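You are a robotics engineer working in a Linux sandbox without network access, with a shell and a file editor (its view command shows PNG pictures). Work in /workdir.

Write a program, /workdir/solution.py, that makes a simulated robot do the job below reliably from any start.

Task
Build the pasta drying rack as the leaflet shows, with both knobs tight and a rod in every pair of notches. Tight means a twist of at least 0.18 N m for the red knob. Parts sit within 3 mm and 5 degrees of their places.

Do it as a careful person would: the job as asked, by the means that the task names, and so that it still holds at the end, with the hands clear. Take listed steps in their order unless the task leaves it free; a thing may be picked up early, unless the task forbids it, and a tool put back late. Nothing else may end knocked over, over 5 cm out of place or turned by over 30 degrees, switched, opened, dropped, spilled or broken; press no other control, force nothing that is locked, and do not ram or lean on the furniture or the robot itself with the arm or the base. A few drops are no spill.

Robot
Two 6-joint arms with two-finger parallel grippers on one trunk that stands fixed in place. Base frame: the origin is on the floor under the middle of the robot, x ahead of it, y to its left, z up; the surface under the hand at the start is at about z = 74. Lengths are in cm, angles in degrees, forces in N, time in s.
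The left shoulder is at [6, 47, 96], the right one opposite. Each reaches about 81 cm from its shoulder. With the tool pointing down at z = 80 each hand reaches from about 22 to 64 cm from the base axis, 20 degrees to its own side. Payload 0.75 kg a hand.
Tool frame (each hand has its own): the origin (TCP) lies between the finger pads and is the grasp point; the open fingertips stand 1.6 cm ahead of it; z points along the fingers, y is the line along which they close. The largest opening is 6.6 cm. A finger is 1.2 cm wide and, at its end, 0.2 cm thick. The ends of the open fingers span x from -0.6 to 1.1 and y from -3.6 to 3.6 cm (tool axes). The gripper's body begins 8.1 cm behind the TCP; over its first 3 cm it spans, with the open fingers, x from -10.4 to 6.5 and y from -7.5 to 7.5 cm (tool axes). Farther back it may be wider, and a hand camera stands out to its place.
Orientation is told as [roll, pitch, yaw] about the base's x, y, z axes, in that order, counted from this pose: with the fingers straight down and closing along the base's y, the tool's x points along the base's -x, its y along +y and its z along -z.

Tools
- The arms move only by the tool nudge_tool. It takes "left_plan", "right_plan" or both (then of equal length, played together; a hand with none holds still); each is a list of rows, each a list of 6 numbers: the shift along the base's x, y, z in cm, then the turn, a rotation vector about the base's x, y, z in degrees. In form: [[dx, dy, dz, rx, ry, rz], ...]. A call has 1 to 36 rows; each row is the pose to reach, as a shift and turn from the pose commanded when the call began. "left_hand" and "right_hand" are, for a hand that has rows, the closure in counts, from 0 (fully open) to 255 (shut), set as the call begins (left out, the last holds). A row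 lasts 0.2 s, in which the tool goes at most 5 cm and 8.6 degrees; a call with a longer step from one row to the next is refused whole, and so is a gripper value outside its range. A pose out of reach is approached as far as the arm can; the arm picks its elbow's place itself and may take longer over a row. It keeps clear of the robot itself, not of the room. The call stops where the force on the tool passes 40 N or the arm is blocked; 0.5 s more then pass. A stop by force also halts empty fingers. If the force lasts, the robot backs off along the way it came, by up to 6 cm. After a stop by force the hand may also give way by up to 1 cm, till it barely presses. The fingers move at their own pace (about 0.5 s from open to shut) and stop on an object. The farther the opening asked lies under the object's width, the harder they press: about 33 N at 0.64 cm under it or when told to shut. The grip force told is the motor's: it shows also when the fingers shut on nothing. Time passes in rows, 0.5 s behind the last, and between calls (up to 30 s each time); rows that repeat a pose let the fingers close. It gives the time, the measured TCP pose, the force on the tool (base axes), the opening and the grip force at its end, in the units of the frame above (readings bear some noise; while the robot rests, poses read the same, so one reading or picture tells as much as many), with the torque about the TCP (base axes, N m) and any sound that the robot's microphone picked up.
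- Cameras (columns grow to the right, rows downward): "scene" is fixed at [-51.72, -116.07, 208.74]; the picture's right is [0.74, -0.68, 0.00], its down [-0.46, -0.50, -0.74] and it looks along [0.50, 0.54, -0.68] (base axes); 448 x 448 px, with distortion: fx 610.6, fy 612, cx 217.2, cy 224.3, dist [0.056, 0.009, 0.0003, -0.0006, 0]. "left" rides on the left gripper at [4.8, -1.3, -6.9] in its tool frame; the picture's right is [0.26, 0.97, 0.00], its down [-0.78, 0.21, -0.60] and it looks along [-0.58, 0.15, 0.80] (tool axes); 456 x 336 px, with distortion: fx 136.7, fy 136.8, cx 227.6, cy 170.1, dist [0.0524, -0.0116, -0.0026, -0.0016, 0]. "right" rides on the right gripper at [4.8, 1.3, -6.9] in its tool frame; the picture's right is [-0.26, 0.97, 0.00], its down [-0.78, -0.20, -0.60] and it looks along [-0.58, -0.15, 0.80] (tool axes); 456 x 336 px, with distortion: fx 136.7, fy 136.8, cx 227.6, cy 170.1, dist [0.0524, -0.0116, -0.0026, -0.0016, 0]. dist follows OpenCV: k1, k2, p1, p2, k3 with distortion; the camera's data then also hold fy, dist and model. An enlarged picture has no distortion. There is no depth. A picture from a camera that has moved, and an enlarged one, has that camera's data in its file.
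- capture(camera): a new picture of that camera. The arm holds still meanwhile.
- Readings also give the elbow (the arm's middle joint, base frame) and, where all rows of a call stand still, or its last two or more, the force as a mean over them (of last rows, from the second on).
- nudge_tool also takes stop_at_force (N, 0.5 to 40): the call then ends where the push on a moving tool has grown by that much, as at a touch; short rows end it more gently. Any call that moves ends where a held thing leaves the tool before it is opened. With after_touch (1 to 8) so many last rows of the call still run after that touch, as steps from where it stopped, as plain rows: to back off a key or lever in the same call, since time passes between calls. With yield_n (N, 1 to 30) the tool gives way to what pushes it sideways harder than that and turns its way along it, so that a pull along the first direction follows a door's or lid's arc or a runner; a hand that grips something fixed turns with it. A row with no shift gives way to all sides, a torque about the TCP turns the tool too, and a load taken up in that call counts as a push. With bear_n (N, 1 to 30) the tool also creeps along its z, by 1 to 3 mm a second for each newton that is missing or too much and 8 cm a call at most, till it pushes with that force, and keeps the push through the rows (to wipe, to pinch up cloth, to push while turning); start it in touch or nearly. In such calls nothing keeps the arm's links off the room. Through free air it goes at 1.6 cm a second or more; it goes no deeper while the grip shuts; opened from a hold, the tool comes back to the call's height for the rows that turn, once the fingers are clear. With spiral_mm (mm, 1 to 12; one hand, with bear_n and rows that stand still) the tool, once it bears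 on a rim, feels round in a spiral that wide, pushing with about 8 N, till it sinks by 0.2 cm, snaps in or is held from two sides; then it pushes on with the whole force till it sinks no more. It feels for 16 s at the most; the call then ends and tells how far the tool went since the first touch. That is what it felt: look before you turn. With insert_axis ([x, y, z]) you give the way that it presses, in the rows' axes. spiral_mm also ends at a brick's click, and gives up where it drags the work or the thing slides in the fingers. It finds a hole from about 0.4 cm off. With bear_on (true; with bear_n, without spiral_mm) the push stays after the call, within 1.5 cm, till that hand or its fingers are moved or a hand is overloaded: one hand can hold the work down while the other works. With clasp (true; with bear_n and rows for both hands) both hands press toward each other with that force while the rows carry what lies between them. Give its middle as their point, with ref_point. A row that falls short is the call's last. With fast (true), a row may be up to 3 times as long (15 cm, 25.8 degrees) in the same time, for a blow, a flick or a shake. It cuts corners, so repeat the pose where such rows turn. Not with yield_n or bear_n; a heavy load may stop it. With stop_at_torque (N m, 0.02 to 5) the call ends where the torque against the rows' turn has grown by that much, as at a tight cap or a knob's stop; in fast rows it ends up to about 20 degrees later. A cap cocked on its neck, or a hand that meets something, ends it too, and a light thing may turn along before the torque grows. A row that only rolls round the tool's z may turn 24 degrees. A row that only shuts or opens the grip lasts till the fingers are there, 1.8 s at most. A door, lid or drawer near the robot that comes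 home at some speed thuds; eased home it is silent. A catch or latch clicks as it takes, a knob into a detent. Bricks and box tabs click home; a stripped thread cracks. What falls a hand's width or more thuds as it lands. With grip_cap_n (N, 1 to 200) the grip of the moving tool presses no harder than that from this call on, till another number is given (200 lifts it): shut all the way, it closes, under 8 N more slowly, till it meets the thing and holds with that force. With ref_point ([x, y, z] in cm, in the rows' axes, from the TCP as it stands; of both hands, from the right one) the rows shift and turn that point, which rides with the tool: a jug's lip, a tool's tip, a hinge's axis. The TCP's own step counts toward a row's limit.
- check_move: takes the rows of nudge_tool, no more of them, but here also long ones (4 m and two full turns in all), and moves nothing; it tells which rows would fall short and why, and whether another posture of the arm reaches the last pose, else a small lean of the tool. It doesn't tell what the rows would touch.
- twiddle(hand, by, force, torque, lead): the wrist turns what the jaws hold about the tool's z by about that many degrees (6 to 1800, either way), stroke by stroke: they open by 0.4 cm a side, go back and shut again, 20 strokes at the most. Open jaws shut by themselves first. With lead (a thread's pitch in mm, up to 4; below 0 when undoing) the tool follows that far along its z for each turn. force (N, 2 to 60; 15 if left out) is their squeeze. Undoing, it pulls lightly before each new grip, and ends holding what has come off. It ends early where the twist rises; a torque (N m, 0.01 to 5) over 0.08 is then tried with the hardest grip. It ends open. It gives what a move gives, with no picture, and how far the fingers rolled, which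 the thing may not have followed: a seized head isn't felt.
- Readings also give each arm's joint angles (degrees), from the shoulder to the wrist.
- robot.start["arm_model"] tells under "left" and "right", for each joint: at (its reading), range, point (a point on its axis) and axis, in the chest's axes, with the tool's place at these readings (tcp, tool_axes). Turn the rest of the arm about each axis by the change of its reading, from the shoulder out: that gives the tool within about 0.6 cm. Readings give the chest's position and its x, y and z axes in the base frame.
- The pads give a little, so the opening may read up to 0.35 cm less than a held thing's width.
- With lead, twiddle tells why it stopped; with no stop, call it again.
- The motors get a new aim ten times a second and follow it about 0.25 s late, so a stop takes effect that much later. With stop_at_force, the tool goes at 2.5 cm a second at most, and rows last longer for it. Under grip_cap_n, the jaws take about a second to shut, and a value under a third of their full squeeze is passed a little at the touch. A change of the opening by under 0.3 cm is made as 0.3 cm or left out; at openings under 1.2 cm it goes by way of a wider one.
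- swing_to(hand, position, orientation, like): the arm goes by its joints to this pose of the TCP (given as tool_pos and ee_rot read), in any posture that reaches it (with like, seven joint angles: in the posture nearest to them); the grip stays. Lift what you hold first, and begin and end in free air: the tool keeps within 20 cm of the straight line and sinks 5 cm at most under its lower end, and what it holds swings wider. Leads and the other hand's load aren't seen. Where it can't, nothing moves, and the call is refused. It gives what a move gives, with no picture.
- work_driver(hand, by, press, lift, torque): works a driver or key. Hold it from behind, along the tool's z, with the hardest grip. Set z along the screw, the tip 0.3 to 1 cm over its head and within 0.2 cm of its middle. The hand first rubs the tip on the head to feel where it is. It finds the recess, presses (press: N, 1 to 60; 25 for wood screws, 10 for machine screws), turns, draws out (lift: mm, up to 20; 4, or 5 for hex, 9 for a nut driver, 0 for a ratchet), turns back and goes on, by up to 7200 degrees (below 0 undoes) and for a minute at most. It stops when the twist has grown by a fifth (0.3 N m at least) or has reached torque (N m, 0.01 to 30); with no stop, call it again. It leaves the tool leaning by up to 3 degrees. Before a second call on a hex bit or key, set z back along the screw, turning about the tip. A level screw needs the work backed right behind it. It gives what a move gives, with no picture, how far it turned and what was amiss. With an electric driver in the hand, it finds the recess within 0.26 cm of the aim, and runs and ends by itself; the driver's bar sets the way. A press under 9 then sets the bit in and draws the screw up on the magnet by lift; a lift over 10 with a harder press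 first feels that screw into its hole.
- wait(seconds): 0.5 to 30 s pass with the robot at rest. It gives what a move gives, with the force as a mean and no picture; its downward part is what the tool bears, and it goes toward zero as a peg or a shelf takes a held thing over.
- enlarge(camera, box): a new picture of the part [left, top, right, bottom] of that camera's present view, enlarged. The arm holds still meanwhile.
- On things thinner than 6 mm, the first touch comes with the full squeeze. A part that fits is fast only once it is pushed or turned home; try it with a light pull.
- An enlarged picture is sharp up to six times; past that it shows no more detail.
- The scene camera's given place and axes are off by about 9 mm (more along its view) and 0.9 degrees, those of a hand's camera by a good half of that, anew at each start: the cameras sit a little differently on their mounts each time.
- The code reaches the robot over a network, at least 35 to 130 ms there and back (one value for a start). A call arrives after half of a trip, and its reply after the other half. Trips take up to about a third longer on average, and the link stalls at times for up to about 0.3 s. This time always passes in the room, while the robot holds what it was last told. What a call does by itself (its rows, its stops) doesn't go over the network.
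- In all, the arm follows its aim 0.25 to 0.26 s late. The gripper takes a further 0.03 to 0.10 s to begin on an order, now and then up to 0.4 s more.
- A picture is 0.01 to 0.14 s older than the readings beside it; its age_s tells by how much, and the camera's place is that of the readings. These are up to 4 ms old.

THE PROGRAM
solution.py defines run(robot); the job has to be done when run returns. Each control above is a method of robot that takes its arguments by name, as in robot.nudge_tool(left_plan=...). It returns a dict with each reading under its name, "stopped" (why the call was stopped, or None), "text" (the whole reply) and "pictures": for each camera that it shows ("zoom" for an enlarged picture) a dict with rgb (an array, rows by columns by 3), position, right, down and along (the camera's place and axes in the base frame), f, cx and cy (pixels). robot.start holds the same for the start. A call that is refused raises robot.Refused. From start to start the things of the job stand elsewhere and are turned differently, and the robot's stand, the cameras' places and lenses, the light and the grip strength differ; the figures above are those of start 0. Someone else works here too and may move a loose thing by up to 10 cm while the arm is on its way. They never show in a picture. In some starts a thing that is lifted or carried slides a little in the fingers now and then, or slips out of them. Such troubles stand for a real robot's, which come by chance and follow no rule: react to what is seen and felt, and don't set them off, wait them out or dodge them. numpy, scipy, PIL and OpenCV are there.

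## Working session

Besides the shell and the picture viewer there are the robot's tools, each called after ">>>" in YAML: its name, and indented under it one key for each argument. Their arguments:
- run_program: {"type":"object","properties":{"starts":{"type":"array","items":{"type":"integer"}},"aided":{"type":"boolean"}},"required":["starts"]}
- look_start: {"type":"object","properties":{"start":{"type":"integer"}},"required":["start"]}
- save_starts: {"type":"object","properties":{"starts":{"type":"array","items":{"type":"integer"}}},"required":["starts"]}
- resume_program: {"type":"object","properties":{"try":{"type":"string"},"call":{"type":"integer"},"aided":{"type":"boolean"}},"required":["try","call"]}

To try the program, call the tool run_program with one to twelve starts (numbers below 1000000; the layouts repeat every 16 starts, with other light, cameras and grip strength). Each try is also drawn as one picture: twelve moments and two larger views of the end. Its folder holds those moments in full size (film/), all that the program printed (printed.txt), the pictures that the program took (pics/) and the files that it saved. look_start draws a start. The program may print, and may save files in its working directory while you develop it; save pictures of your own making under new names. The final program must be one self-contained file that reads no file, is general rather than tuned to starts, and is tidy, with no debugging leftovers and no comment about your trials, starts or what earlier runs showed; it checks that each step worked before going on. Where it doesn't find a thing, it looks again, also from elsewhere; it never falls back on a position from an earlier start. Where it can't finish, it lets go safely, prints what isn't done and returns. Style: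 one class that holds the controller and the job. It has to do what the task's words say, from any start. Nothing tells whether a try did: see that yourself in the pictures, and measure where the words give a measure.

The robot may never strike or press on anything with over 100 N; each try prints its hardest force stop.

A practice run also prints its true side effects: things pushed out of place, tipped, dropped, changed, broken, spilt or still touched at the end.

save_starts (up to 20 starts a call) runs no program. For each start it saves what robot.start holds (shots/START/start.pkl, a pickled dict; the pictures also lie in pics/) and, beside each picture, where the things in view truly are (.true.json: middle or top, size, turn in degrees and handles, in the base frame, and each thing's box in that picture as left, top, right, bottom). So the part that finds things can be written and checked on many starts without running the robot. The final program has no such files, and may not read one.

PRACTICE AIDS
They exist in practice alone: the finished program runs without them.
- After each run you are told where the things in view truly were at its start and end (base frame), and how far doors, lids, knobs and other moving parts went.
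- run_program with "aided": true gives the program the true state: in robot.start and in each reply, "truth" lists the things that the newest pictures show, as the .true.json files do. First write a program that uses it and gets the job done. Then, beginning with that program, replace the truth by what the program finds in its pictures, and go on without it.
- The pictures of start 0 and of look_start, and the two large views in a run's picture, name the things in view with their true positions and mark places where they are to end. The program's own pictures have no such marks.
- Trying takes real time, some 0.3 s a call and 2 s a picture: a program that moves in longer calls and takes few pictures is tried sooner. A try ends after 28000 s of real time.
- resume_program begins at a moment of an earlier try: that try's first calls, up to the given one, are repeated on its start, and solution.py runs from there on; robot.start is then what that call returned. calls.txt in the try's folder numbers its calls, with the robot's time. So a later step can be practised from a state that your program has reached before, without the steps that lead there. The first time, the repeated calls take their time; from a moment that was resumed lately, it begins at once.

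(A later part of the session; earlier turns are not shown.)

```bash
cd /workdir; cat src/c_vision.py src/d_kin.py src/e_state.py
```

```text
    # ------------------------------------------------------------------ fitting models to pictures

    @staticmethod
    def project(view, points):
        return points[..., :2] / np.maximum(points[..., 2:], 0.3) * view.focal + view.centre

    @staticmethod
    def rays(view, pixels):
        return np.c_[(pixels - view.centre) / view.focal, np.ones(len(pixels))]

    @staticmethod
    def likeness(colours, green):
        """How much colours look like each material, given the table's colour in this camera."""
        colours = np.maximum(colours, 0) + 4
        u = np.log(colours[..., 0] / colours[..., 1]) - green[0] - 0.27
        v = np.log(colours[..., 2] / colours[..., 1]) - green[1] - 0.15
        light = np.log(colours.sum(-1) / 3 / green[2])
        redness = u + 0.55 * v
        red = ramp(redness, 0.38, 0.5)
        grey = ramp(np.abs(u), 0.16, 0.09) * ramp(v, -0.24, -0.16)
        black = grey * ramp(light, -0.3, -0.55)
        pine = ramp(u, 0.0, 0.09) * ramp(v, -0.14, -0.24) * ramp(redness, 0.12, 0.04)
        walnut = ramp(u, 0.02, 0.1) * ramp(redness, -0.02, 0.06) * ramp(light, 0.35, 0.1)
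        walnut = np.maximum(walnut, ramp(light, -0.65, -0.9) * ramp(u, -0.2, -0.08)) * (1 - red)
        return np.stack([pine, walnut, red, grey * ramp(light, -0.6, -0.3), black, np.ones_like(u),
                         ramp(u, -0.06, -0.16)], -1)

    @staticmethod
    def cast(things, rays):
        """Depth, material and face normal of what each camera ray meets first."""
        depth, material, normal = np.full(len(rays), 1e3), np.full(len(rays), ANY), np.zeros((len(rays), 3))

        def note(index, distance, hit, stuff, face):
            hit = hit & (distance > 0) & (distance < depth[index])
            depth[index[hit]] = distance[hit]
            material[index[hit]] = np.broadcast_to(stuff, hit.shape)[hit]
            normal[index[hit]] = np.broadcast_to(face, hit.shape + (3,))[hit]

        for shape, pose in things:
            origin, way = -pose[:3, 3] @ pose[:3, :3], rays @ pose[:3, :3] + 1e-9
            a, b = (shape.low - origin) / way, (shape.high - origin) / way
            index = np.flatnonzero(np.maximum(np.minimum(a, b).max(1), 0) < np.maximum(a, b).min(1))
            way = way[index]
            if not len(index):
                continue
            if len(shape.materials):
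                slope = (way @ shape.normals.T).reshape(len(way), -1, 6)
                reach = (shape.offsets - shape.normals @ origin).reshape(-1, 6) / slope
                entries = np.where(slope < 0, reach, -1e9)
                entry = entries.max(2)
                entry[(entry > np.where(slope > 0, reach, 1e9).min(2)) | (entry < 0)] = 1e4
                rows, first = np.arange(len(way)), entry.argmin(1)
                face = shape.normals[6 * first + entries[rows, first].argmax(1)] @ pose[:3, :3].T
                note(index, entry[rows, first], True, shape.materials[first], face)
            for z0, z1, radius, stuff in shape.cylinders:
                square, along = (way[:, :2] ** 2).sum(1), way[:, :2] @ origin[:2]
                chord = along ** 2 - square * (origin[:2] @ origin[:2] - radius ** 2)
                half = np.sqrt(np.maximum(chord, 0))
                caps = np.sort((np.array([z0, z1]) - origin[2]) / way[:, 2:], 1)
                entry = np.maximum((-along - half) / square, caps[:, 0])
                hit = (chord > 0) & (entry < np.minimum((half - along) / square, caps[:, 1]))
                note(index, entry, hit, stuff, (entry == caps[:, 0])[:, None] * pose[:3, 2])
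            for z, radius, stuff in shape.balls:
                offset = origin - (0, 0, z)
                square, along = (way ** 2).sum(1), way @ offset
                chord = along ** 2 - square * (offset @ offset - radius ** 2)
                note(index, (-along - np.sqrt(np.maximum(chord, 0))) / square, chord > 0, stuff, 0)
        return depth, material, normal

    @staticmethod
    def outline(shape, pose):
        """Points on a shape's edges and on the contours of its round pieces, with their tangents."""
        eye = -pose[:3, 3] @ pose[:3, :3]
        curves = []
        for z0, z1, radius, _ in shape.cylinders:
            z = np.arange(z0 + 0.05, z1, 0.1)
            for side in (-1, 1):
                angle = np.arctan2(eye[1], eye[0]) + side * np.arccos(radius / max(np.hypot(*eye[:2]), radius))
                curves.append(np.c_[np.tile([radius * np.cos(angle), radius * np.sin(angle)], (len(z), 1)), z])
            angle = np.arange(0, 2 * np.pi, 0.1 / radius)
            curves += [np.c_[radius * np.cos(angle), radius * np.sin(angle), np.full(len(angle), z)] for z in (z0, z1)]
        for z, radius, _ in shape.balls:
            sight = eye - (0, 0, z)
            across = np.linalg.svd(sight[None])[2][1:]
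            near = min(radius / np.linalg.norm(sight), 0.9)
            angle = np.arange(0, 2 * np.pi, 0.1 / radius)
            ring = np.c_[np.cos(angle), np.sin(angle)] @ across * radius * np.sqrt(1 - near ** 2)
            curves.append(ring + sight * near ** 2 + (0, 0, z))
        curves = [curve for curve in curves if len(curve) > 2]
        return (np.vstack([shape.points] + curves),
                np.vstack([shape.steps] + [np.gradient(curve, axis=0) for curve in curves]))

    def visible_edges(self, view, shape, pose, others):
        """Evenly spread edge points that should show in the picture, and the materials beside them."""
        points, steps = self.outline(shape, pose)
        seen = carry(pose, points)
        pixels = self.project(view, seen)
        tangent = self.project(view, carry(pose, points + steps)) - pixels
        length = np.linalg.norm(tangent, axis=1)
        keep = np.flatnonzero((seen[:, 2] > 1.5) & (pixels > 3).all(1) & (pixels < view.size - 4).all(1)
                              & (length * seen[:, 2] > 0.015 * view.focal))
        spacing = np.clip(length[keep].sum() / 900, 2.5, 7)
        keep = keep[np.diff(np.cumsum(length[keep]) // spacing, prepend=-1) > 0]
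        pixels, tangent, distance = pixels[keep], tangent[keep] / length[keep, None], seen[keep, 2]
        normal = tangent[:, ::-1] * (-1, 1)
        probes = np.vstack([pixels + side * normal for side in (-0.1, 0.1, -2.0, 2.0)])
        depth, material, face = [a.reshape((4, len(keep)) + a.shape[1:])
                                 for a in self.cast([(shape, pose)] + others, self.rays(view, probes))]

        def bends(i, j):
            return np.abs(face[i] - face[j]).sum(1) > 0.5

        border = material[0] != material[1]
        crease = (bends(0, 1) | (np.abs(depth[0] - depth[1]) > 0.3)) & ~bends(0, 2) & ~bends(1, 3)
        good = ((np.abs(depth[:2].min(0) - distance) < 0.15 + 0.012 * distance) & (border | crease)
                & (material[0] == material[2]) & (material[1] == material[3]))
        if BLACK not in shape.materials:
            good &= (material != BLACK).all(0)
        return SimpleNamespace(index=keep[good], points=points[keep[good]], pixels=pixels[good], normal=normal[good],
                               tangent=tangent[good], sides=material[:2, good], border=border[good],
                               outward=(np.sign(depth[3] - depth[2]) * border * view.focal / distance)[good])

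    def match_edges(self, view, edges, reach):
        """Adds to each edge point its likeliest places along its normal, within `reach` pixels."""
        offsets = np.arange(-reach - 3, reach + 3.01, 0.5)
        line = edges.pixels[:, None] + offsets[:, None] * edges.normal[:, None]
        colours = sum(cv2.remap(view.image, (line + side * edges.tangent[:, None]).astype(np.float32), None,
                                cv2.INTER_LINEAR, borderMode=cv2.BORDER_REPLICATE) for side in (-1.2, 0, 1.2)) / 3
        like, rows = self.likeness(colours, view.green), np.arange(len(line))
        before, after = like[rows, :, edges.sides[0]], like[rows, :, edges.sides[1]]
        before, after = [np.where((side == ANY)[:, None], 1 - 0.85 * other, own)
                         for side, own, other in zip(edges.sides, (before, after), (after, before))]
        agreement = (0.5 * (before[:, :-12] + before[:, 2:-10]) + 0.03) * (0.5 * (after[:, 12:] + after[:, 10:-2]) + 0.03)
        slope = np.linalg.norm(colours[:, 2:] - colours[:, :-2], axis=2)
        left, peak, right = slope[:, 4:-6], slope[:, 5:-5], slope[:, 6:-4]
        strength = np.where(edges.border[:, None], peak ** 2 / (peak ** 2 + 30), 0.5 * peak ** 2 / (peak ** 2 + 120))
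        score = strength * agreement * ((peak >= left) & (peak > right))
        best = rows[:, None], np.argsort(-score, 1)[:, :4]
        fine = np.clip(0.25 * (left - right)[best] / np.minimum((left + right - 2 * peak)[best], -1e-6), -0.5, 0.5)
        edges.found = (edges.pixels * edges.normal).sum(1)[:, None] + offsets[6:-6][best[1]] + fine
        edges.score = score[best]

    def edge_errors(self, view, edges, pose, sigma):
        """Pixel error, weight and derivative by the part's own twist, for each edge point."""
        seen = carry(pose, edges.points)
        misses = edges.found - (self.project(view, seen) * edges.normal).sum(1)[:, None]
        shares = edges.score * np.exp(-0.5 * (misses / sigma) ** 2)
        shares /= shares.sum(1, keepdims=True) + 0.15
        weight = shares.sum(1)
        slope = np.c_[edges.normal, -(edges.normal * seen[:, :2]).sum(1) / seen[:, 2]]
        slope = slope * view.focal / seen[:, 2:] @ pose[:3, :3]
        return (shares * misses).sum(1) / (weight + 1e-9), weight, np.c_[slope, np.cross(edges.points, slope)]

    def fit(self, view, shape, guess, spread, others):
        """Fits a shape whose pose in the camera is `guess` with covariance `spread`; None if out of sight."""
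        pose, stiffness, reach = guess, np.linalg.inv(spread), None
        while True:
            edges = self.visible_edges(view, shape, pose, others)
            if edges.border.sum() < 10:
                return None
            if reach is None:
                self.match_edges(view, edges, 3)
                slope = self.edge_errors(view, edges, pose, 1)[2]
                reach = int(np.clip(2.5 * np.sqrt(np.percentile((slope @ spread * slope).sum(1), 80)), 5, 40))
            self.match_edges(view, edges, reach)
            for sigma in np.geomspace(max(0.6 * reach, 1), max(0.2 * reach, 0.7), 6):
                error, weight, slope = self.edge_errors(view, edges, pose, sigma)
                pull = slope.T * weight / (2 * sigma) ** 2
                back = stiffness @ to_twist(invert(pose) @ guess)
                pose = pose @ to_pose(np.linalg.solve(pull @ slope + stiffness, pull @ error + back))
            if reach <= 3:
                break
            reach = max(3, int(reach / 2.2))
        error, weight, slope = self.edge_errors(view, edges, pose, 0.8)
        pull = slope.T * weight / 1.2 ** 2
        swell = edges.outward * weight / 1.2 ** 2  # the whole outline may look a hair thicker or thinner
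        pull -= np.outer(slope.T @ swell, swell) / (swell @ edges.outward + (0.012 + 0.0007 * guess[2, 3]) ** -2)
        return SimpleNamespace(pose=pose, information=pull @ slope, gradient=pull @ error, edges=edges, weight=weight,
                               count=int(edges.border.sum()), quality=float(weight[edges.border].mean()))

    # ------------------------------------------------------------------ kinematics

    @staticmethod
    def links(hand, joints):
        """Frames after each of the six joints, and last the tool's, for one or many joint sets."""
        q = np.moveaxis(joints, -1, 0)
        waist = shift(*SHOULDER[hand]) @ turn("z", q[0])
        upper = waist @ turn("y", q[1] + ELBOW_BEND)
        elbow = upper @ shift(z=UPPER_ARM) @ turn("y", q[2] - ELBOW_BEND - np.pi / 2)
        forearm = elbow @ shift(x=FOREARM) @ turn("x", q[3])
        wrist = forearm @ turn("y", q[4])
        flange = wrist @ turn("x", q[5])
        return waist, upper, elbow, forearm, wrist, flange, flange @ shift(x=HAND) @ spin("y", 90)

    def forward(self, hand, joints):
        return self.links(hand, joints)[-1]

    @staticmethod
    def inverse(hand, pose, roll=0.0):
        """Elbow-up joint angles for tool pose(s), with the forearm's roll on the side of `roll`."""
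        wrist = pose[..., :3, 3] - HAND * pose[..., :3, 2] - SHOULDER[hand]
        waist, span = np.arctan2(wrist[..., 1], wrist[..., 0]), np.linalg.norm(wrist, axis=-1)
        slant = np.arccos(wrist[..., 2] / span)
        upper = slant - np.arccos(np.clip((UPPER_ARM ** 2 + span ** 2 - FOREARM ** 2) / (2 * UPPER_ARM * span), -1, 1))
        fore = slant + np.arccos(np.clip((FOREARM ** 2 + span ** 2 - UPPER_ARM ** 2) / (2 * FOREARM * span), -1, 1))
        m = turn("y", np.pi / 2 - fore) @ turn("z", -waist) @ pose @ spin("y", -90)
        side = np.where(np.cos(np.arctan2(m[..., 1, 0], -m[..., 2, 0]) - roll) < 0, -1, 1)
        return np.stack([waist, upper - ELBOW_BEND, fore - upper + ELBOW_BEND,
                         np.arctan2(side * m[..., 1, 0], -side * m[..., 2, 0]),
                         side * np.arccos(np.clip(m[..., 0, 0], -1, 1)),
                         np.arctan2(side * m[..., 0, 1], side * m[..., 0, 2])], -1)

    def joint_twists(self, hand, joints, pose):
        """How a pose that rides on the tool moves, in its own axes, as each joint turns."""
        back = invert(pose)
        return np.array([adjoint(back @ frame)[:, 3 + axis]
                         for frame, axis in zip(self.links(hand, joints), (2, 1, 1, 0, 1, 0))]).T

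    # ------------------------------------------------------------------ what is known: the Kalman filter

    def add(self, name, kind):
        """A thing with six unknowns: an arm's joint offsets, or else its pose on its parent."""
        size = len(self.cov)
        self.cov = np.pad(self.cov, (0, 6))
        self.things.append(SimpleNamespace(name=name, kind=kind, shape=self.shapes.get(kind), parent=None, pose=np.eye(4),
                                           slot=slice(size, size + 6), seat=None, lost=kind in self.shapes))
        return self.things[-1]

    def where(self, thing, view=None):
        """Pose in the base frame, now or when a picture was taken."""
        if thing is None:
            return np.eye(4)
        if thing.kind == "arm":
            return self.forward(thing.name, (view.joints[thing.name] if view else thing.joints) + thing.bias)
        return self.where(thing.parent, view) @ thing.pose

    def middle(self, part):
        return carry(self.where(part), (part.shape.low + part.shape.high)[None] / 2)[0]

    def relation(self, thing, frame, view=None):
        """Pose of a thing in another's frame, and its derivative by all unknowns."""
        pose, slope = self.where(thing, view), np.zeros((6, len(self.cov)))
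        for link, sign in ((thing, 1), (frame, -1)):
            while link:
                if link.kind == "arm":
                    joints = (view.joints[link.name] if view else link.joints) + link.bias
                    slope[:, link.slot] += sign * self.joint_twists(link.name, joints, pose)
                else:
                    slope[:, link.slot] += sign * adjoint(invert(pose) @ self.where(link, view))
                link = link.parent
        return invert(self.where(frame, view)) @ pose, slope

    def doubt(self, thing, frame, point):
        """Standard deviations, along the base's axes, of a point of a thing as seen from a frame."""
        pose = self.where(thing)
        slope = (adjoint(invert(shift(*point)) @ pose) @ self.relation(thing, frame)[1])[:3]
        return np.sqrt(np.diag(slope @ self.cov @ slope.T))

    def loosen(self, thing, shifts, degrees, frame=None):
        """Allows for a thing having moved, along and about the axes of a frame (or the base's, at its middle)."""
        pose = self.where(thing)
        if frame is None:
            frame = shift(*self.middle(thing)) if thing.shape else pose
        lever = adjoint(invert(pose) @ frame)
        self.cov[thing.slot, thing.slot] += lever @ variance(shifts, degrees) @ lever.T

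    def put(self, thing, parent, pose, shifts, degrees):
        """Forgets what was known of a thing's pose and starts from a new one."""
        thing.parent, thing.pose, thing.lost = parent, pose, False
        self.cov[thing.slot] = self.cov[:, thing.slot] = 0
        self.loosen(thing, shifts, degrees)

    def attach(self, thing, parent):
        """From now on the thing rides on another parent; None is the table."""
        change = np.eye(len(self.cov))
        thing.pose, change[thing.slot] = self.relation(thing, parent)
        thing.parent, self.cov = parent, change @ self.cov @ change.T

    def correct(self, thing, frame, seen, information, gradient=0, view=None):
        """Iterated Kalman update from a measured pose of a thing in another's frame."""
        applied = np.zeros(len(self.cov))
        for _ in range(2):
            pose, slope = self.relation(thing, frame, view)
            spread = self.cov @ slope.T
            gain = spread @ np.linalg.inv(np.eye(6) + information @ slope @ spread)
            step = gain @ (information @ (to_twist(invert(pose) @ seen) + slope @ applied) + gradient) - applied
            applied += step
            for each in self.things:
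                if each.kind == "arm":
                    each.bias = each.bias + step[each.slot]
                else:
                    each.pose = each.pose @ to_pose(step[each.slot])
        self.cov = self.cov - gain @ information @ spread.T
        self.cov = (self.cov + self.cov.T) / 2

    # ------------------------------------------------------------------ looking

    def photograph(self, arm, points=None):
        """An enlarged picture of the given points, or else of all that lies ahead of the fingers."""
        low, high = np.array([78, 0]), np.array([378, 220])
        if points is not None:
            pixels = self.project(arm.lens, carry(invert(self.where(arm.camera)), points))
            low, high = np.clip([pixels.min(0) - 8, pixels.max(0) + 8], 0, PICTURE)
        size = np.clip(((high - low) / PICTURE).max(), 1 / 5, 1) * PICTURE
        corner = np.clip((low + high - size) / 2, 0, PICTURE - size)
        picture = self.call("enlarge", camera=arm.name, box=[int(v) for v in (*corner, *(corner + size))])["pictures"]["zoom"]
        image = cv2.GaussianBlur(picture["rgb"].astype(np.float32), (0, 0), 0.6)
        colours = image[::3, ::3].reshape(-1, 3) + 4
        colours = colours[(colours[:, 0] < 0.86 * colours[:, 1]) & (colours[:, 2] < 0.97 * colours[:, 1])]
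        if len(colours) > 2000:
            arm.green = (*np.median(np.log(colours[:, [0, 2]] / colours[:, [1]]), 0), np.median(colours.mean(1)))
        return SimpleNamespace(arm=arm, image=image, green=arm.green, focal=picture["f"], size=np.array(image.shape[1::-1]),
                               centre=np.array([picture["cx"], picture["cy"]]),
                               joints={each.name: each.joints for each in self.arms})

    def scene(self, view, things):
        """Shapes of things with their poses in a picture's camera."""
        back = invert(self.where(view.arm.camera, view))
        return [(thing.shape, back @ self.where(thing, view)) for thing in things if thing.shape and not thing.lost]

    def sight(self, view, thing):
        """Fits a thing in a picture near where it is expected; None if it doesn't show there."""
        guess, slope = self.relation(thing, view.arm.camera, view)
        own = adjoint(shift(*(thing.shape.low + thing.shape.high) / 2))
        noise = own @ variance(0.012, 0.08) @ own.T
        if view.arm not in (thing, thing.parent):
            lever = adjoint(invert(guess) @ invert(view.arm.camera.pose))
            noise += lever @ variance(0.025, 0.08) @ lever.T
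        others = self.scene(view, [each for each in self.things if each is not thing])
        fit = self.fit(view, thing.shape, guess, slope @ self.cov @ slope.T + 4 * noise, others)
        if fit:
            damping = np.linalg.inv(np.eye(6) + fit.information @ noise)
            fit.information, fit.gradient = damping @ fit.information, damping @ fit.gradient
        return fit

    def measure(self, view, thing):
        """Updates a thing's pose from a picture. Tells whether it was there, or None if it was out of sight."""
        fit = self.sight(view, thing)
        if fit and fit.quality > 0.4:
            self.correct(thing, view.arm.camera, fit.pose, fit.information, fit.gradient, view)
        return fit and fit.quality > 0.4

    def look(self, arm, things, around, radius):
        """Measures things in a new picture of the surroundings of a point."""
        view = self.photograph(arm, around + radius * np.vstack([np.eye(3)[:2], -np.eye(3)[:2]]))
        return [self.measure(view, thing) for thing in things]
```

```bash
cd /workdir; cat src/f_motion.py src/g_plan.py
```

```text
    # ------------------------------------------------------------------ driving the arms

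    def call(self, tool, **arguments):
        reply = getattr(self.robot, tool)(**arguments)
        if "time" in reply:
            self.note(reply)
        return reply

    def note(self, reply):
        """Takes in the readings; the coarse joint angles are refined by the tool's pose."""
        weights = np.diag([100, 100, 100, 700, 700, 700.0]) ** 2
        for arm in self.arms:
            rotation = Rotation.from_euler("xyz", reply[f"{arm.name}_ee_rot"], degrees=True).as_rotvec()
            pose = to_pose(np.r_[reply[f"{arm.name}_tool_pos"], rotation]) @ TOOL_DOWN
            joints = np.radians(np.delete(reply[f"{arm.name}_joint angles"], 2)) * JOINT_SIGNS[arm.name]
            slope = self.joint_twists(arm.name, joints, pose)
            miss = to_twist(invert(self.forward(arm.name, joints)) @ pose)
            arm.joints = joints + np.linalg.solve(slope.T @ weights @ slope + 1e6 * np.eye(6), slope.T @ weights @ miss)
            arm.opening = reply[f"{arm.name}_opening"]
            arm.shape = self.finger_shape(arm.opening)

    def give(self, arm, joints, point, force):
        """How far the aim of the soft joints must lead for the tool to push with a force at one of its points."""
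        frame = shift(*carry(self.forward(arm.name, joints), np.array([point]))[0])
        return self.joint_twists(arm.name, joints, frame)[:3].T @ force / JOINT_STIFFNESS

    def sag(self, arm, joints):
        return self.give(arm, joints, (0, 0, -12), (0, 0, 10)) * (0, 1.08, 0.8, 0, 0, 0)

    def play(self, arm, aims, **options):
        """Sends joint aims as rows. Tells whether all were played; if not, takes up where the arm is."""
        poses = [self.forward(arm.name, arm.aim)]
        for before, aim in zip([arm.aim, *aims], aims):
            step = gap(poses[-1], self.forward(arm.name, aim))
            count = int(max(np.linalg.norm(step[:3]) / 4.7, np.degrees(np.linalg.norm(step[3:])) / 8.2)) + 1
            poses += list(self.forward(arm.name, np.linspace(before, aim, count + 1)[1:]))
        for first in range(0, len(poses) - 1, 36):
            rows = np.array([gap(poses[first], pose) for pose in poses[first + 1:first + 37]])
            rows[:, 3:] = np.degrees(rows[:, 3:])
            reply = self.call("nudge_tool", **{f"{arm.name}_plan": rows.round(4).tolist()}, **options)
            if reply["stopped"] or "out of reach" in reply["text"]:
                arm.aim = arm.joints + (0 if reply["stopped"] else self.sag(arm, arm.joints))
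                arm.trim = np.zeros(6)
                return False
        arm.aim = aims[-1]
        return True

    def drive(self, arm, path, pace=1.0, free=True, **options):
        """Follows true joint waypoints, leading each joint by its sag and stiction. `free` means out of touch."""
        path = np.vstack([arm.joints, np.array(path) - arm.bias])
        path = np.vstack([path[:1]] + [np.linspace(a, b, 9)[1:] for a, b in zip(path, path[1:])])
        poses = self.forward(arm.name, path)
        effort = np.r_[0, np.cumsum(np.max([np.linalg.norm(np.diff(poses[:, :3, 3], axis=0), axis=1) / 4.2,
                                            np.linalg.norm(np.diff(poses[:, :3, :3], axis=0), axis=(1, 2)) / 0.19,
                                            np.abs(np.diff(path, axis=0)).max(1) / 0.17], 0) / pace + 1e-9)]
        steps = np.ones(int(effort[-1] + 1.6))
        steps[-1] = 0.4
        marks = np.cumsum(steps) / steps.sum() * effort[-1]
        aims, before = [], arm.joints
        for joints in np.column_stack([np.interp(marks, effort, column) for column in path.T]):
            arm.lag = np.where(np.abs(joints - before) > 0.0005, np.sign(joints - before) * JOINT_STICTION, arm.lag)
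            aims.append(joints + self.sag(arm, joints) + arm.lag + arm.trim)
            before = joints
        arrived = self.play(arm, aims, **options)
        if arrived and free:
            arm.trim = np.clip(arm.trim + before - arm.joints, -0.03, 0.03)
        walk = np.abs(np.diff(path, axis=0)).sum(0).clip(0, 1)
        self.cov[arm.slot, arm.slot] += np.diag(walk * np.radians(0.03) ** 2)
        return arrived

    def glide(self, arm, goal, pace=0.5, **options):
        """Moves the tool along a straight line to a true pose."""
        start, path = self.where(arm), [arm.joints + arm.bias]
        step = gap(start, goal)
        for share in np.linspace(0, 1, 2 + int(np.linalg.norm(step[:3]) / 1.5 + 6 * np.linalg.norm(step[3:])))[1:]:
            pose, joints = advance(start, share * step), path[-1]
            for _ in range(3):
                slope = self.joint_twists(arm.name, joints, pose) * [[1], [1], [1], [15], [15], [15]]
                miss = to_twist(invert(self.forward(arm.name, joints)) @ pose) * [1, 1, 1, 15, 15, 15]
                joints = joints + np.linalg.solve(slope.T @ slope + 2 * np.eye(6), slope.T @ miss)
            path.append(joints)
        return self.drive(arm, path[1:], pace, **options)

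    def raise_by(self, arm, height, pace=0.5, **options):
        return self.glide(arm, shift(z=height) @ self.where(arm), pace, **options)

    def settle(self, arm, goal, point=FINGERTIP, tolerance=(0.08, 0.08, 0.25), degrees=0.7, tries=4):
        """Corrects the tool until a point of it is within tolerance of where the goal pose puts it."""
        lever = shift(*point)
        for attempt in range(tries + 1):
            miss = gap(self.where(arm) @ lever, goal @ lever)
            if (np.abs(miss[:3]) < tolerance).all() and np.degrees(np.linalg.norm(miss[3:])) < degrees:
                return True
            if attempt == tries or not self.glide(arm, goal, 0.4):
                return False

    @staticmethod
    def counts(opening):
        return int(np.clip(round((MAX_OPENING - opening) * 255 / MAX_OPENING), 0, 255))

    def set_fingers(self, arm, opening):
        """Opens the fingers to a width, or shuts them hard for 0."""
        self.play(arm, [arm.aim], **{f"{arm.name}_hand": self.counts(opening)})

    # ------------------------------------------------------------------ keeping clear, and paths

    @staticmethod
    def hand_spheres(arm, opening):
        """Rows of x, y, z and radius that cover the gripper, in the tool's frame."""
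        fingers = [(1.25, (0.05, 0.55), 0.1, 0.25), (0.5, (-0.2, 0.65), 0.28, 0.38), (-0.6, (-0.45, 0.7), 0.58, 0.55),
                   (-2.0, (-0.8, 0.7), 1.0, 0.85), (-3.7, (-1.3, 0.9), 1.4, 1.2), (-5.7, (-2.0, 1.6), 1.6, 1.6)]
        side = 1.5 if arm.name == "right" else -1.5
        return np.array([(x, s * (opening / 2 + y), z, r) for z, xs, y, r in fingers for x in xs for s in (-1, 1)]
                        + [(x, y, -9.2, 2.1) for x in (-1.8, 0.8) for y in (-6.2, -3.1, 0, 3.1, 6.2)]
                        + [(5.5, side, -8.6, 1.5), (3.3, side, -9.0, 1.2), (-8.2, 0, -11.5, 3.4), (-5, 0, -12.5, 2.6),
                           (-0.7, 0, -12.5, 3.8), (0, 0, -16.5, 3.8), (0, 0, -20, 4.0)])

    def body(self, arm, joints, opening, loaded=True):
        """Centres and radii of spheres that cover an arm, and what it holds, at many joint sets."""
        spheres = self.hand_spheres(arm, opening)
        if loaded and arm.load:
            low, high, rounding = HULLS[arm.load.kind]
            radius = rounding + np.min(np.subtract(high, low)) * 0.65 + 0.2
            axes = [np.linspace(a, b, 2 + int((b - a) / 2.4)) if b - a > 3 else [(a + b) / 2] for a, b in zip(low, high)]
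            points = carry(arm.load.pose, np.stack(np.meshgrid(*axes), -1).reshape(-1, 3))
            spheres = np.vstack([spheres, np.c_[points, np.full(len(points), radius)]])
        links = self.links(arm.name, joints)
        along = np.arange(5, 31, 5.0)[:, None]
        points = [carry(links[6], spheres[:, :3]), carry(links[3], along * (-1, 0, 0)), carry(links[1], along[2:] * (0, 0, 1))]
        return np.concatenate(points, -2), np.r_[spheres[:, 3], np.full(10, 4.2)]

    @staticmethod
    def lookup(layer, points):
        """Values of a table map under points."""
        rows = np.clip((points[..., 0] - MAP_X[0, 0]) / CELL + 0.5, 0, layer.shape[0] - 1).astype(int)
        columns = np.clip((points[..., 1] - MAP_Y[0, 0]) / CELL + 0.5, 0, layer.shape[1] - 1).astype(int)
        return layer[rows, columns]

    @staticmethod
    def to_hull(kind, pose, points):
        low, high, rounding = HULLS[kind]
        points = (points - pose[:3, 3]) @ pose[:3, :3]
        return np.linalg.norm(points - np.clip(points, low, high), axis=-1) - rounding

    def obstacles(self, *ignore):
        """Kinds and poses of the parts that lie or stand somewhere."""
        return [(part.kind, self.where(part)) for part in self.parts
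                if not part.lost and part not in ignore and part.parent not in self.arms]

    def clearance(self, arm, joints, opening, obstacles, loaded=True, other_arm=True):
        """Free distance round each sphere of an arm at many joint sets, with the spheres' radii."""
        points, radii = self.body(arm, joints, opening, loaded)
        x, height = points[..., 0], points[..., 2] - TABLE_Z
        free = np.minimum(height, np.hypot(np.maximum(x - PLATFORM_X, 0), np.maximum(points[..., 2] - PLATFORM_Z, 0)) - 0.7)
        column = np.linalg.norm(points[..., :-10, :] - SHOULDER[arm.name] + (0, 0, 4), axis=-1) - 11
        free[..., :-10] = np.minimum(free[..., :-10], column)
        if self.table is not None:
            free = np.minimum(free, np.hypot(self.lookup(self.to_rest, points), np.maximum(height - 1.7, 0)))
            free = np.minimum(free, np.hypot(self.lookup(self.to_leaflet, points), np.maximum(height - 32, 0)))
        for kind, pose in obstacles:
            near = height < pose[2, 3] - TABLE_Z + (30 if kind == "upright" else 14)
            free[near] = np.minimum(free[near], self.to_hull(kind, pose, points[near]))
        if other_arm:
            other = self.other(arm)
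            low, high = points.min((0, 1)) - 10, points.max((0, 1)) + 10
            for centre, radius in zip(*self.body(other, other.joints + other.bias, other.opening)):
                if (centre > low).all() and (centre < high).all():
                    free = np.minimum(free, np.linalg.norm(points - centre, axis=-1) - radius)
        return free - radii, radii

    def other(self, arm):
        return self.left if arm is self.right else self.right

    def postures(self, arm, stages):
        """Joints for the first of some arrays of tool poses, and what it costs to reach them all; inf if out of reach."""
        choices = []
        for roll in (0, np.pi):
            joints = [self.inverse(arm.name, stages[0], roll)]
            joints += [self.inverse(arm.name, poses, joints[0][..., 3]) for poses in stages[1:]]
            joints = np.array(joints)
            room = np.minimum(joints - JOINT_LIMITS[0], JOINT_LIMITS[1] - joints).min(-1)
            bend = joints[..., 2] - ELBOW_BEND
            cost = (4 * np.exp(-8 * room.clip(0)) + 30 * np.exp(-7 * bend.clip(0)) + 0.4 * np.abs(joints[..., 3])
                    + 3 * np.exp(-(joints[..., 4] / 0.3) ** 2) + 3 * np.abs(joints - joints[0])[..., 3])
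            choices.append((joints, np.where((room > 0.05) & (bend > 0.3), cost, np.inf).max(0)))
        (joints, cost), (flipped, flipped_cost) = choices
        return np.where((cost <= flipped_cost)[:, None], joints, flipped), np.minimum(cost, flipped_cost)

    def rate(self, arm, stages, opening, obstacles, other_arm=False):
        """Like `postures`, with a cost for passing near things, and inf for touching them."""
        joints, cost = self.postures(arm, stages)
        opening = np.broadcast_to(opening, cost.shape)
        for width in np.unique(opening):
            for stage in joints[:2]:
                index = np.flatnonzero(np.isfinite(cost) & (opening == width))
                if len(index):
                    free, radii = self.clearance(arm, stage[index], width, obstacles, False, other_arm)
                    cost[index] += np.where(free.min(1) > 0, np.exp(-4 * free.clip(0) / (radii + 0.2)).sum(1), np.inf)
        return joints, cost

    def route(self, arm, goal, opening):
        """Joint waypoints to a goal that keep well clear of everything, or None."""
        start, obstacles = arm.joints + arm.bias, self.obstacles()

        def free(joints):
            return self.clearance(arm, joints, opening, obstacles)[0].min(1)

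        def apart(a, b):
            return np.linalg.norm((a - b) * (45, 45, 35, 15, 20, 10), axis=-1)

        ends = free(np.array([start, goal]))

        def needed(joints):
            near_ends = np.minimum(ends[0] + 0.2 * apart(joints, start), ends[1] + 0.2 * apart(joints, goal))
            return np.minimum(near_ends - 0.5, 2.5)

        def passable(a, b):
            joints = np.linspace(a, b, 3 + int(apart(a, b) / 2.2))
            return (free(joints) > needed(joints)).all()

        if passable(start, goal):
            return [goal]
        for scatter in (0.15, 0.3, 0.5):
            nodes = start + self.random.uniform(-0.4, 1.4, (150, 1)).clip(0, 1) * (goal - start)
            nodes = (nodes + scatter * self.random.normal((0, -0.6, 0, 0, 0, 0), 1, (150, 6))).clip(*JOINT_LIMITS * 0.97)
            nodes = np.vstack([start, goal, nodes[(free(nodes) > needed(nodes) + 0.5) & (nodes[:, 2] > 0.5)]])
            lengths, checked = apart(nodes[:, None], nodes) + 6, set()
            for _ in range(120):
                before = shortest_path(lengths, indices=1, return_predecessors=True)[1]
                if before[0] < 0:
                    break
                path = [0]
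                while path[-1] != 1:
                    path.append(before[path[-1]])
                for a, b in zip(path, path[1:]):
                    if (a, b) not in checked and not passable(nodes[a], nodes[b]):
                        lengths[a, b] = lengths[b, a] = 0
                        break
                    checked.add((a, b))
                else:
                    return nodes[path[1:]]
        return None

    def travel(self, arm, goal, opening=None):
        """Takes the arm to true joint angles round all obstacles, setting the fingers on the way."""
        options = {} if opening is None else {f"{arm.name}_hand": self.counts(opening)}
        for _ in range(4):
            path = self.route(arm, goal, max(arm.opening, opening or 0))
            if path is None:
                self.raise_by(arm, 3)
            elif self.drive(arm, path, **options) and np.abs(arm.joints + arm.bias - goal).max() < 0.5:
                return
        raise RuntimeError(f"the {arm.name} arm found no way")

    def go(self, arm, pose, opening=None):
        self.travel(arm, self.postures(arm, [pose[None]])[0][0, 0], opening)

    def withdraw(self, arm):
        """Takes an arm out to its own side."""
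        self.go(arm, upright_tool(27, SHOULDER[arm.name][1], 105))
```

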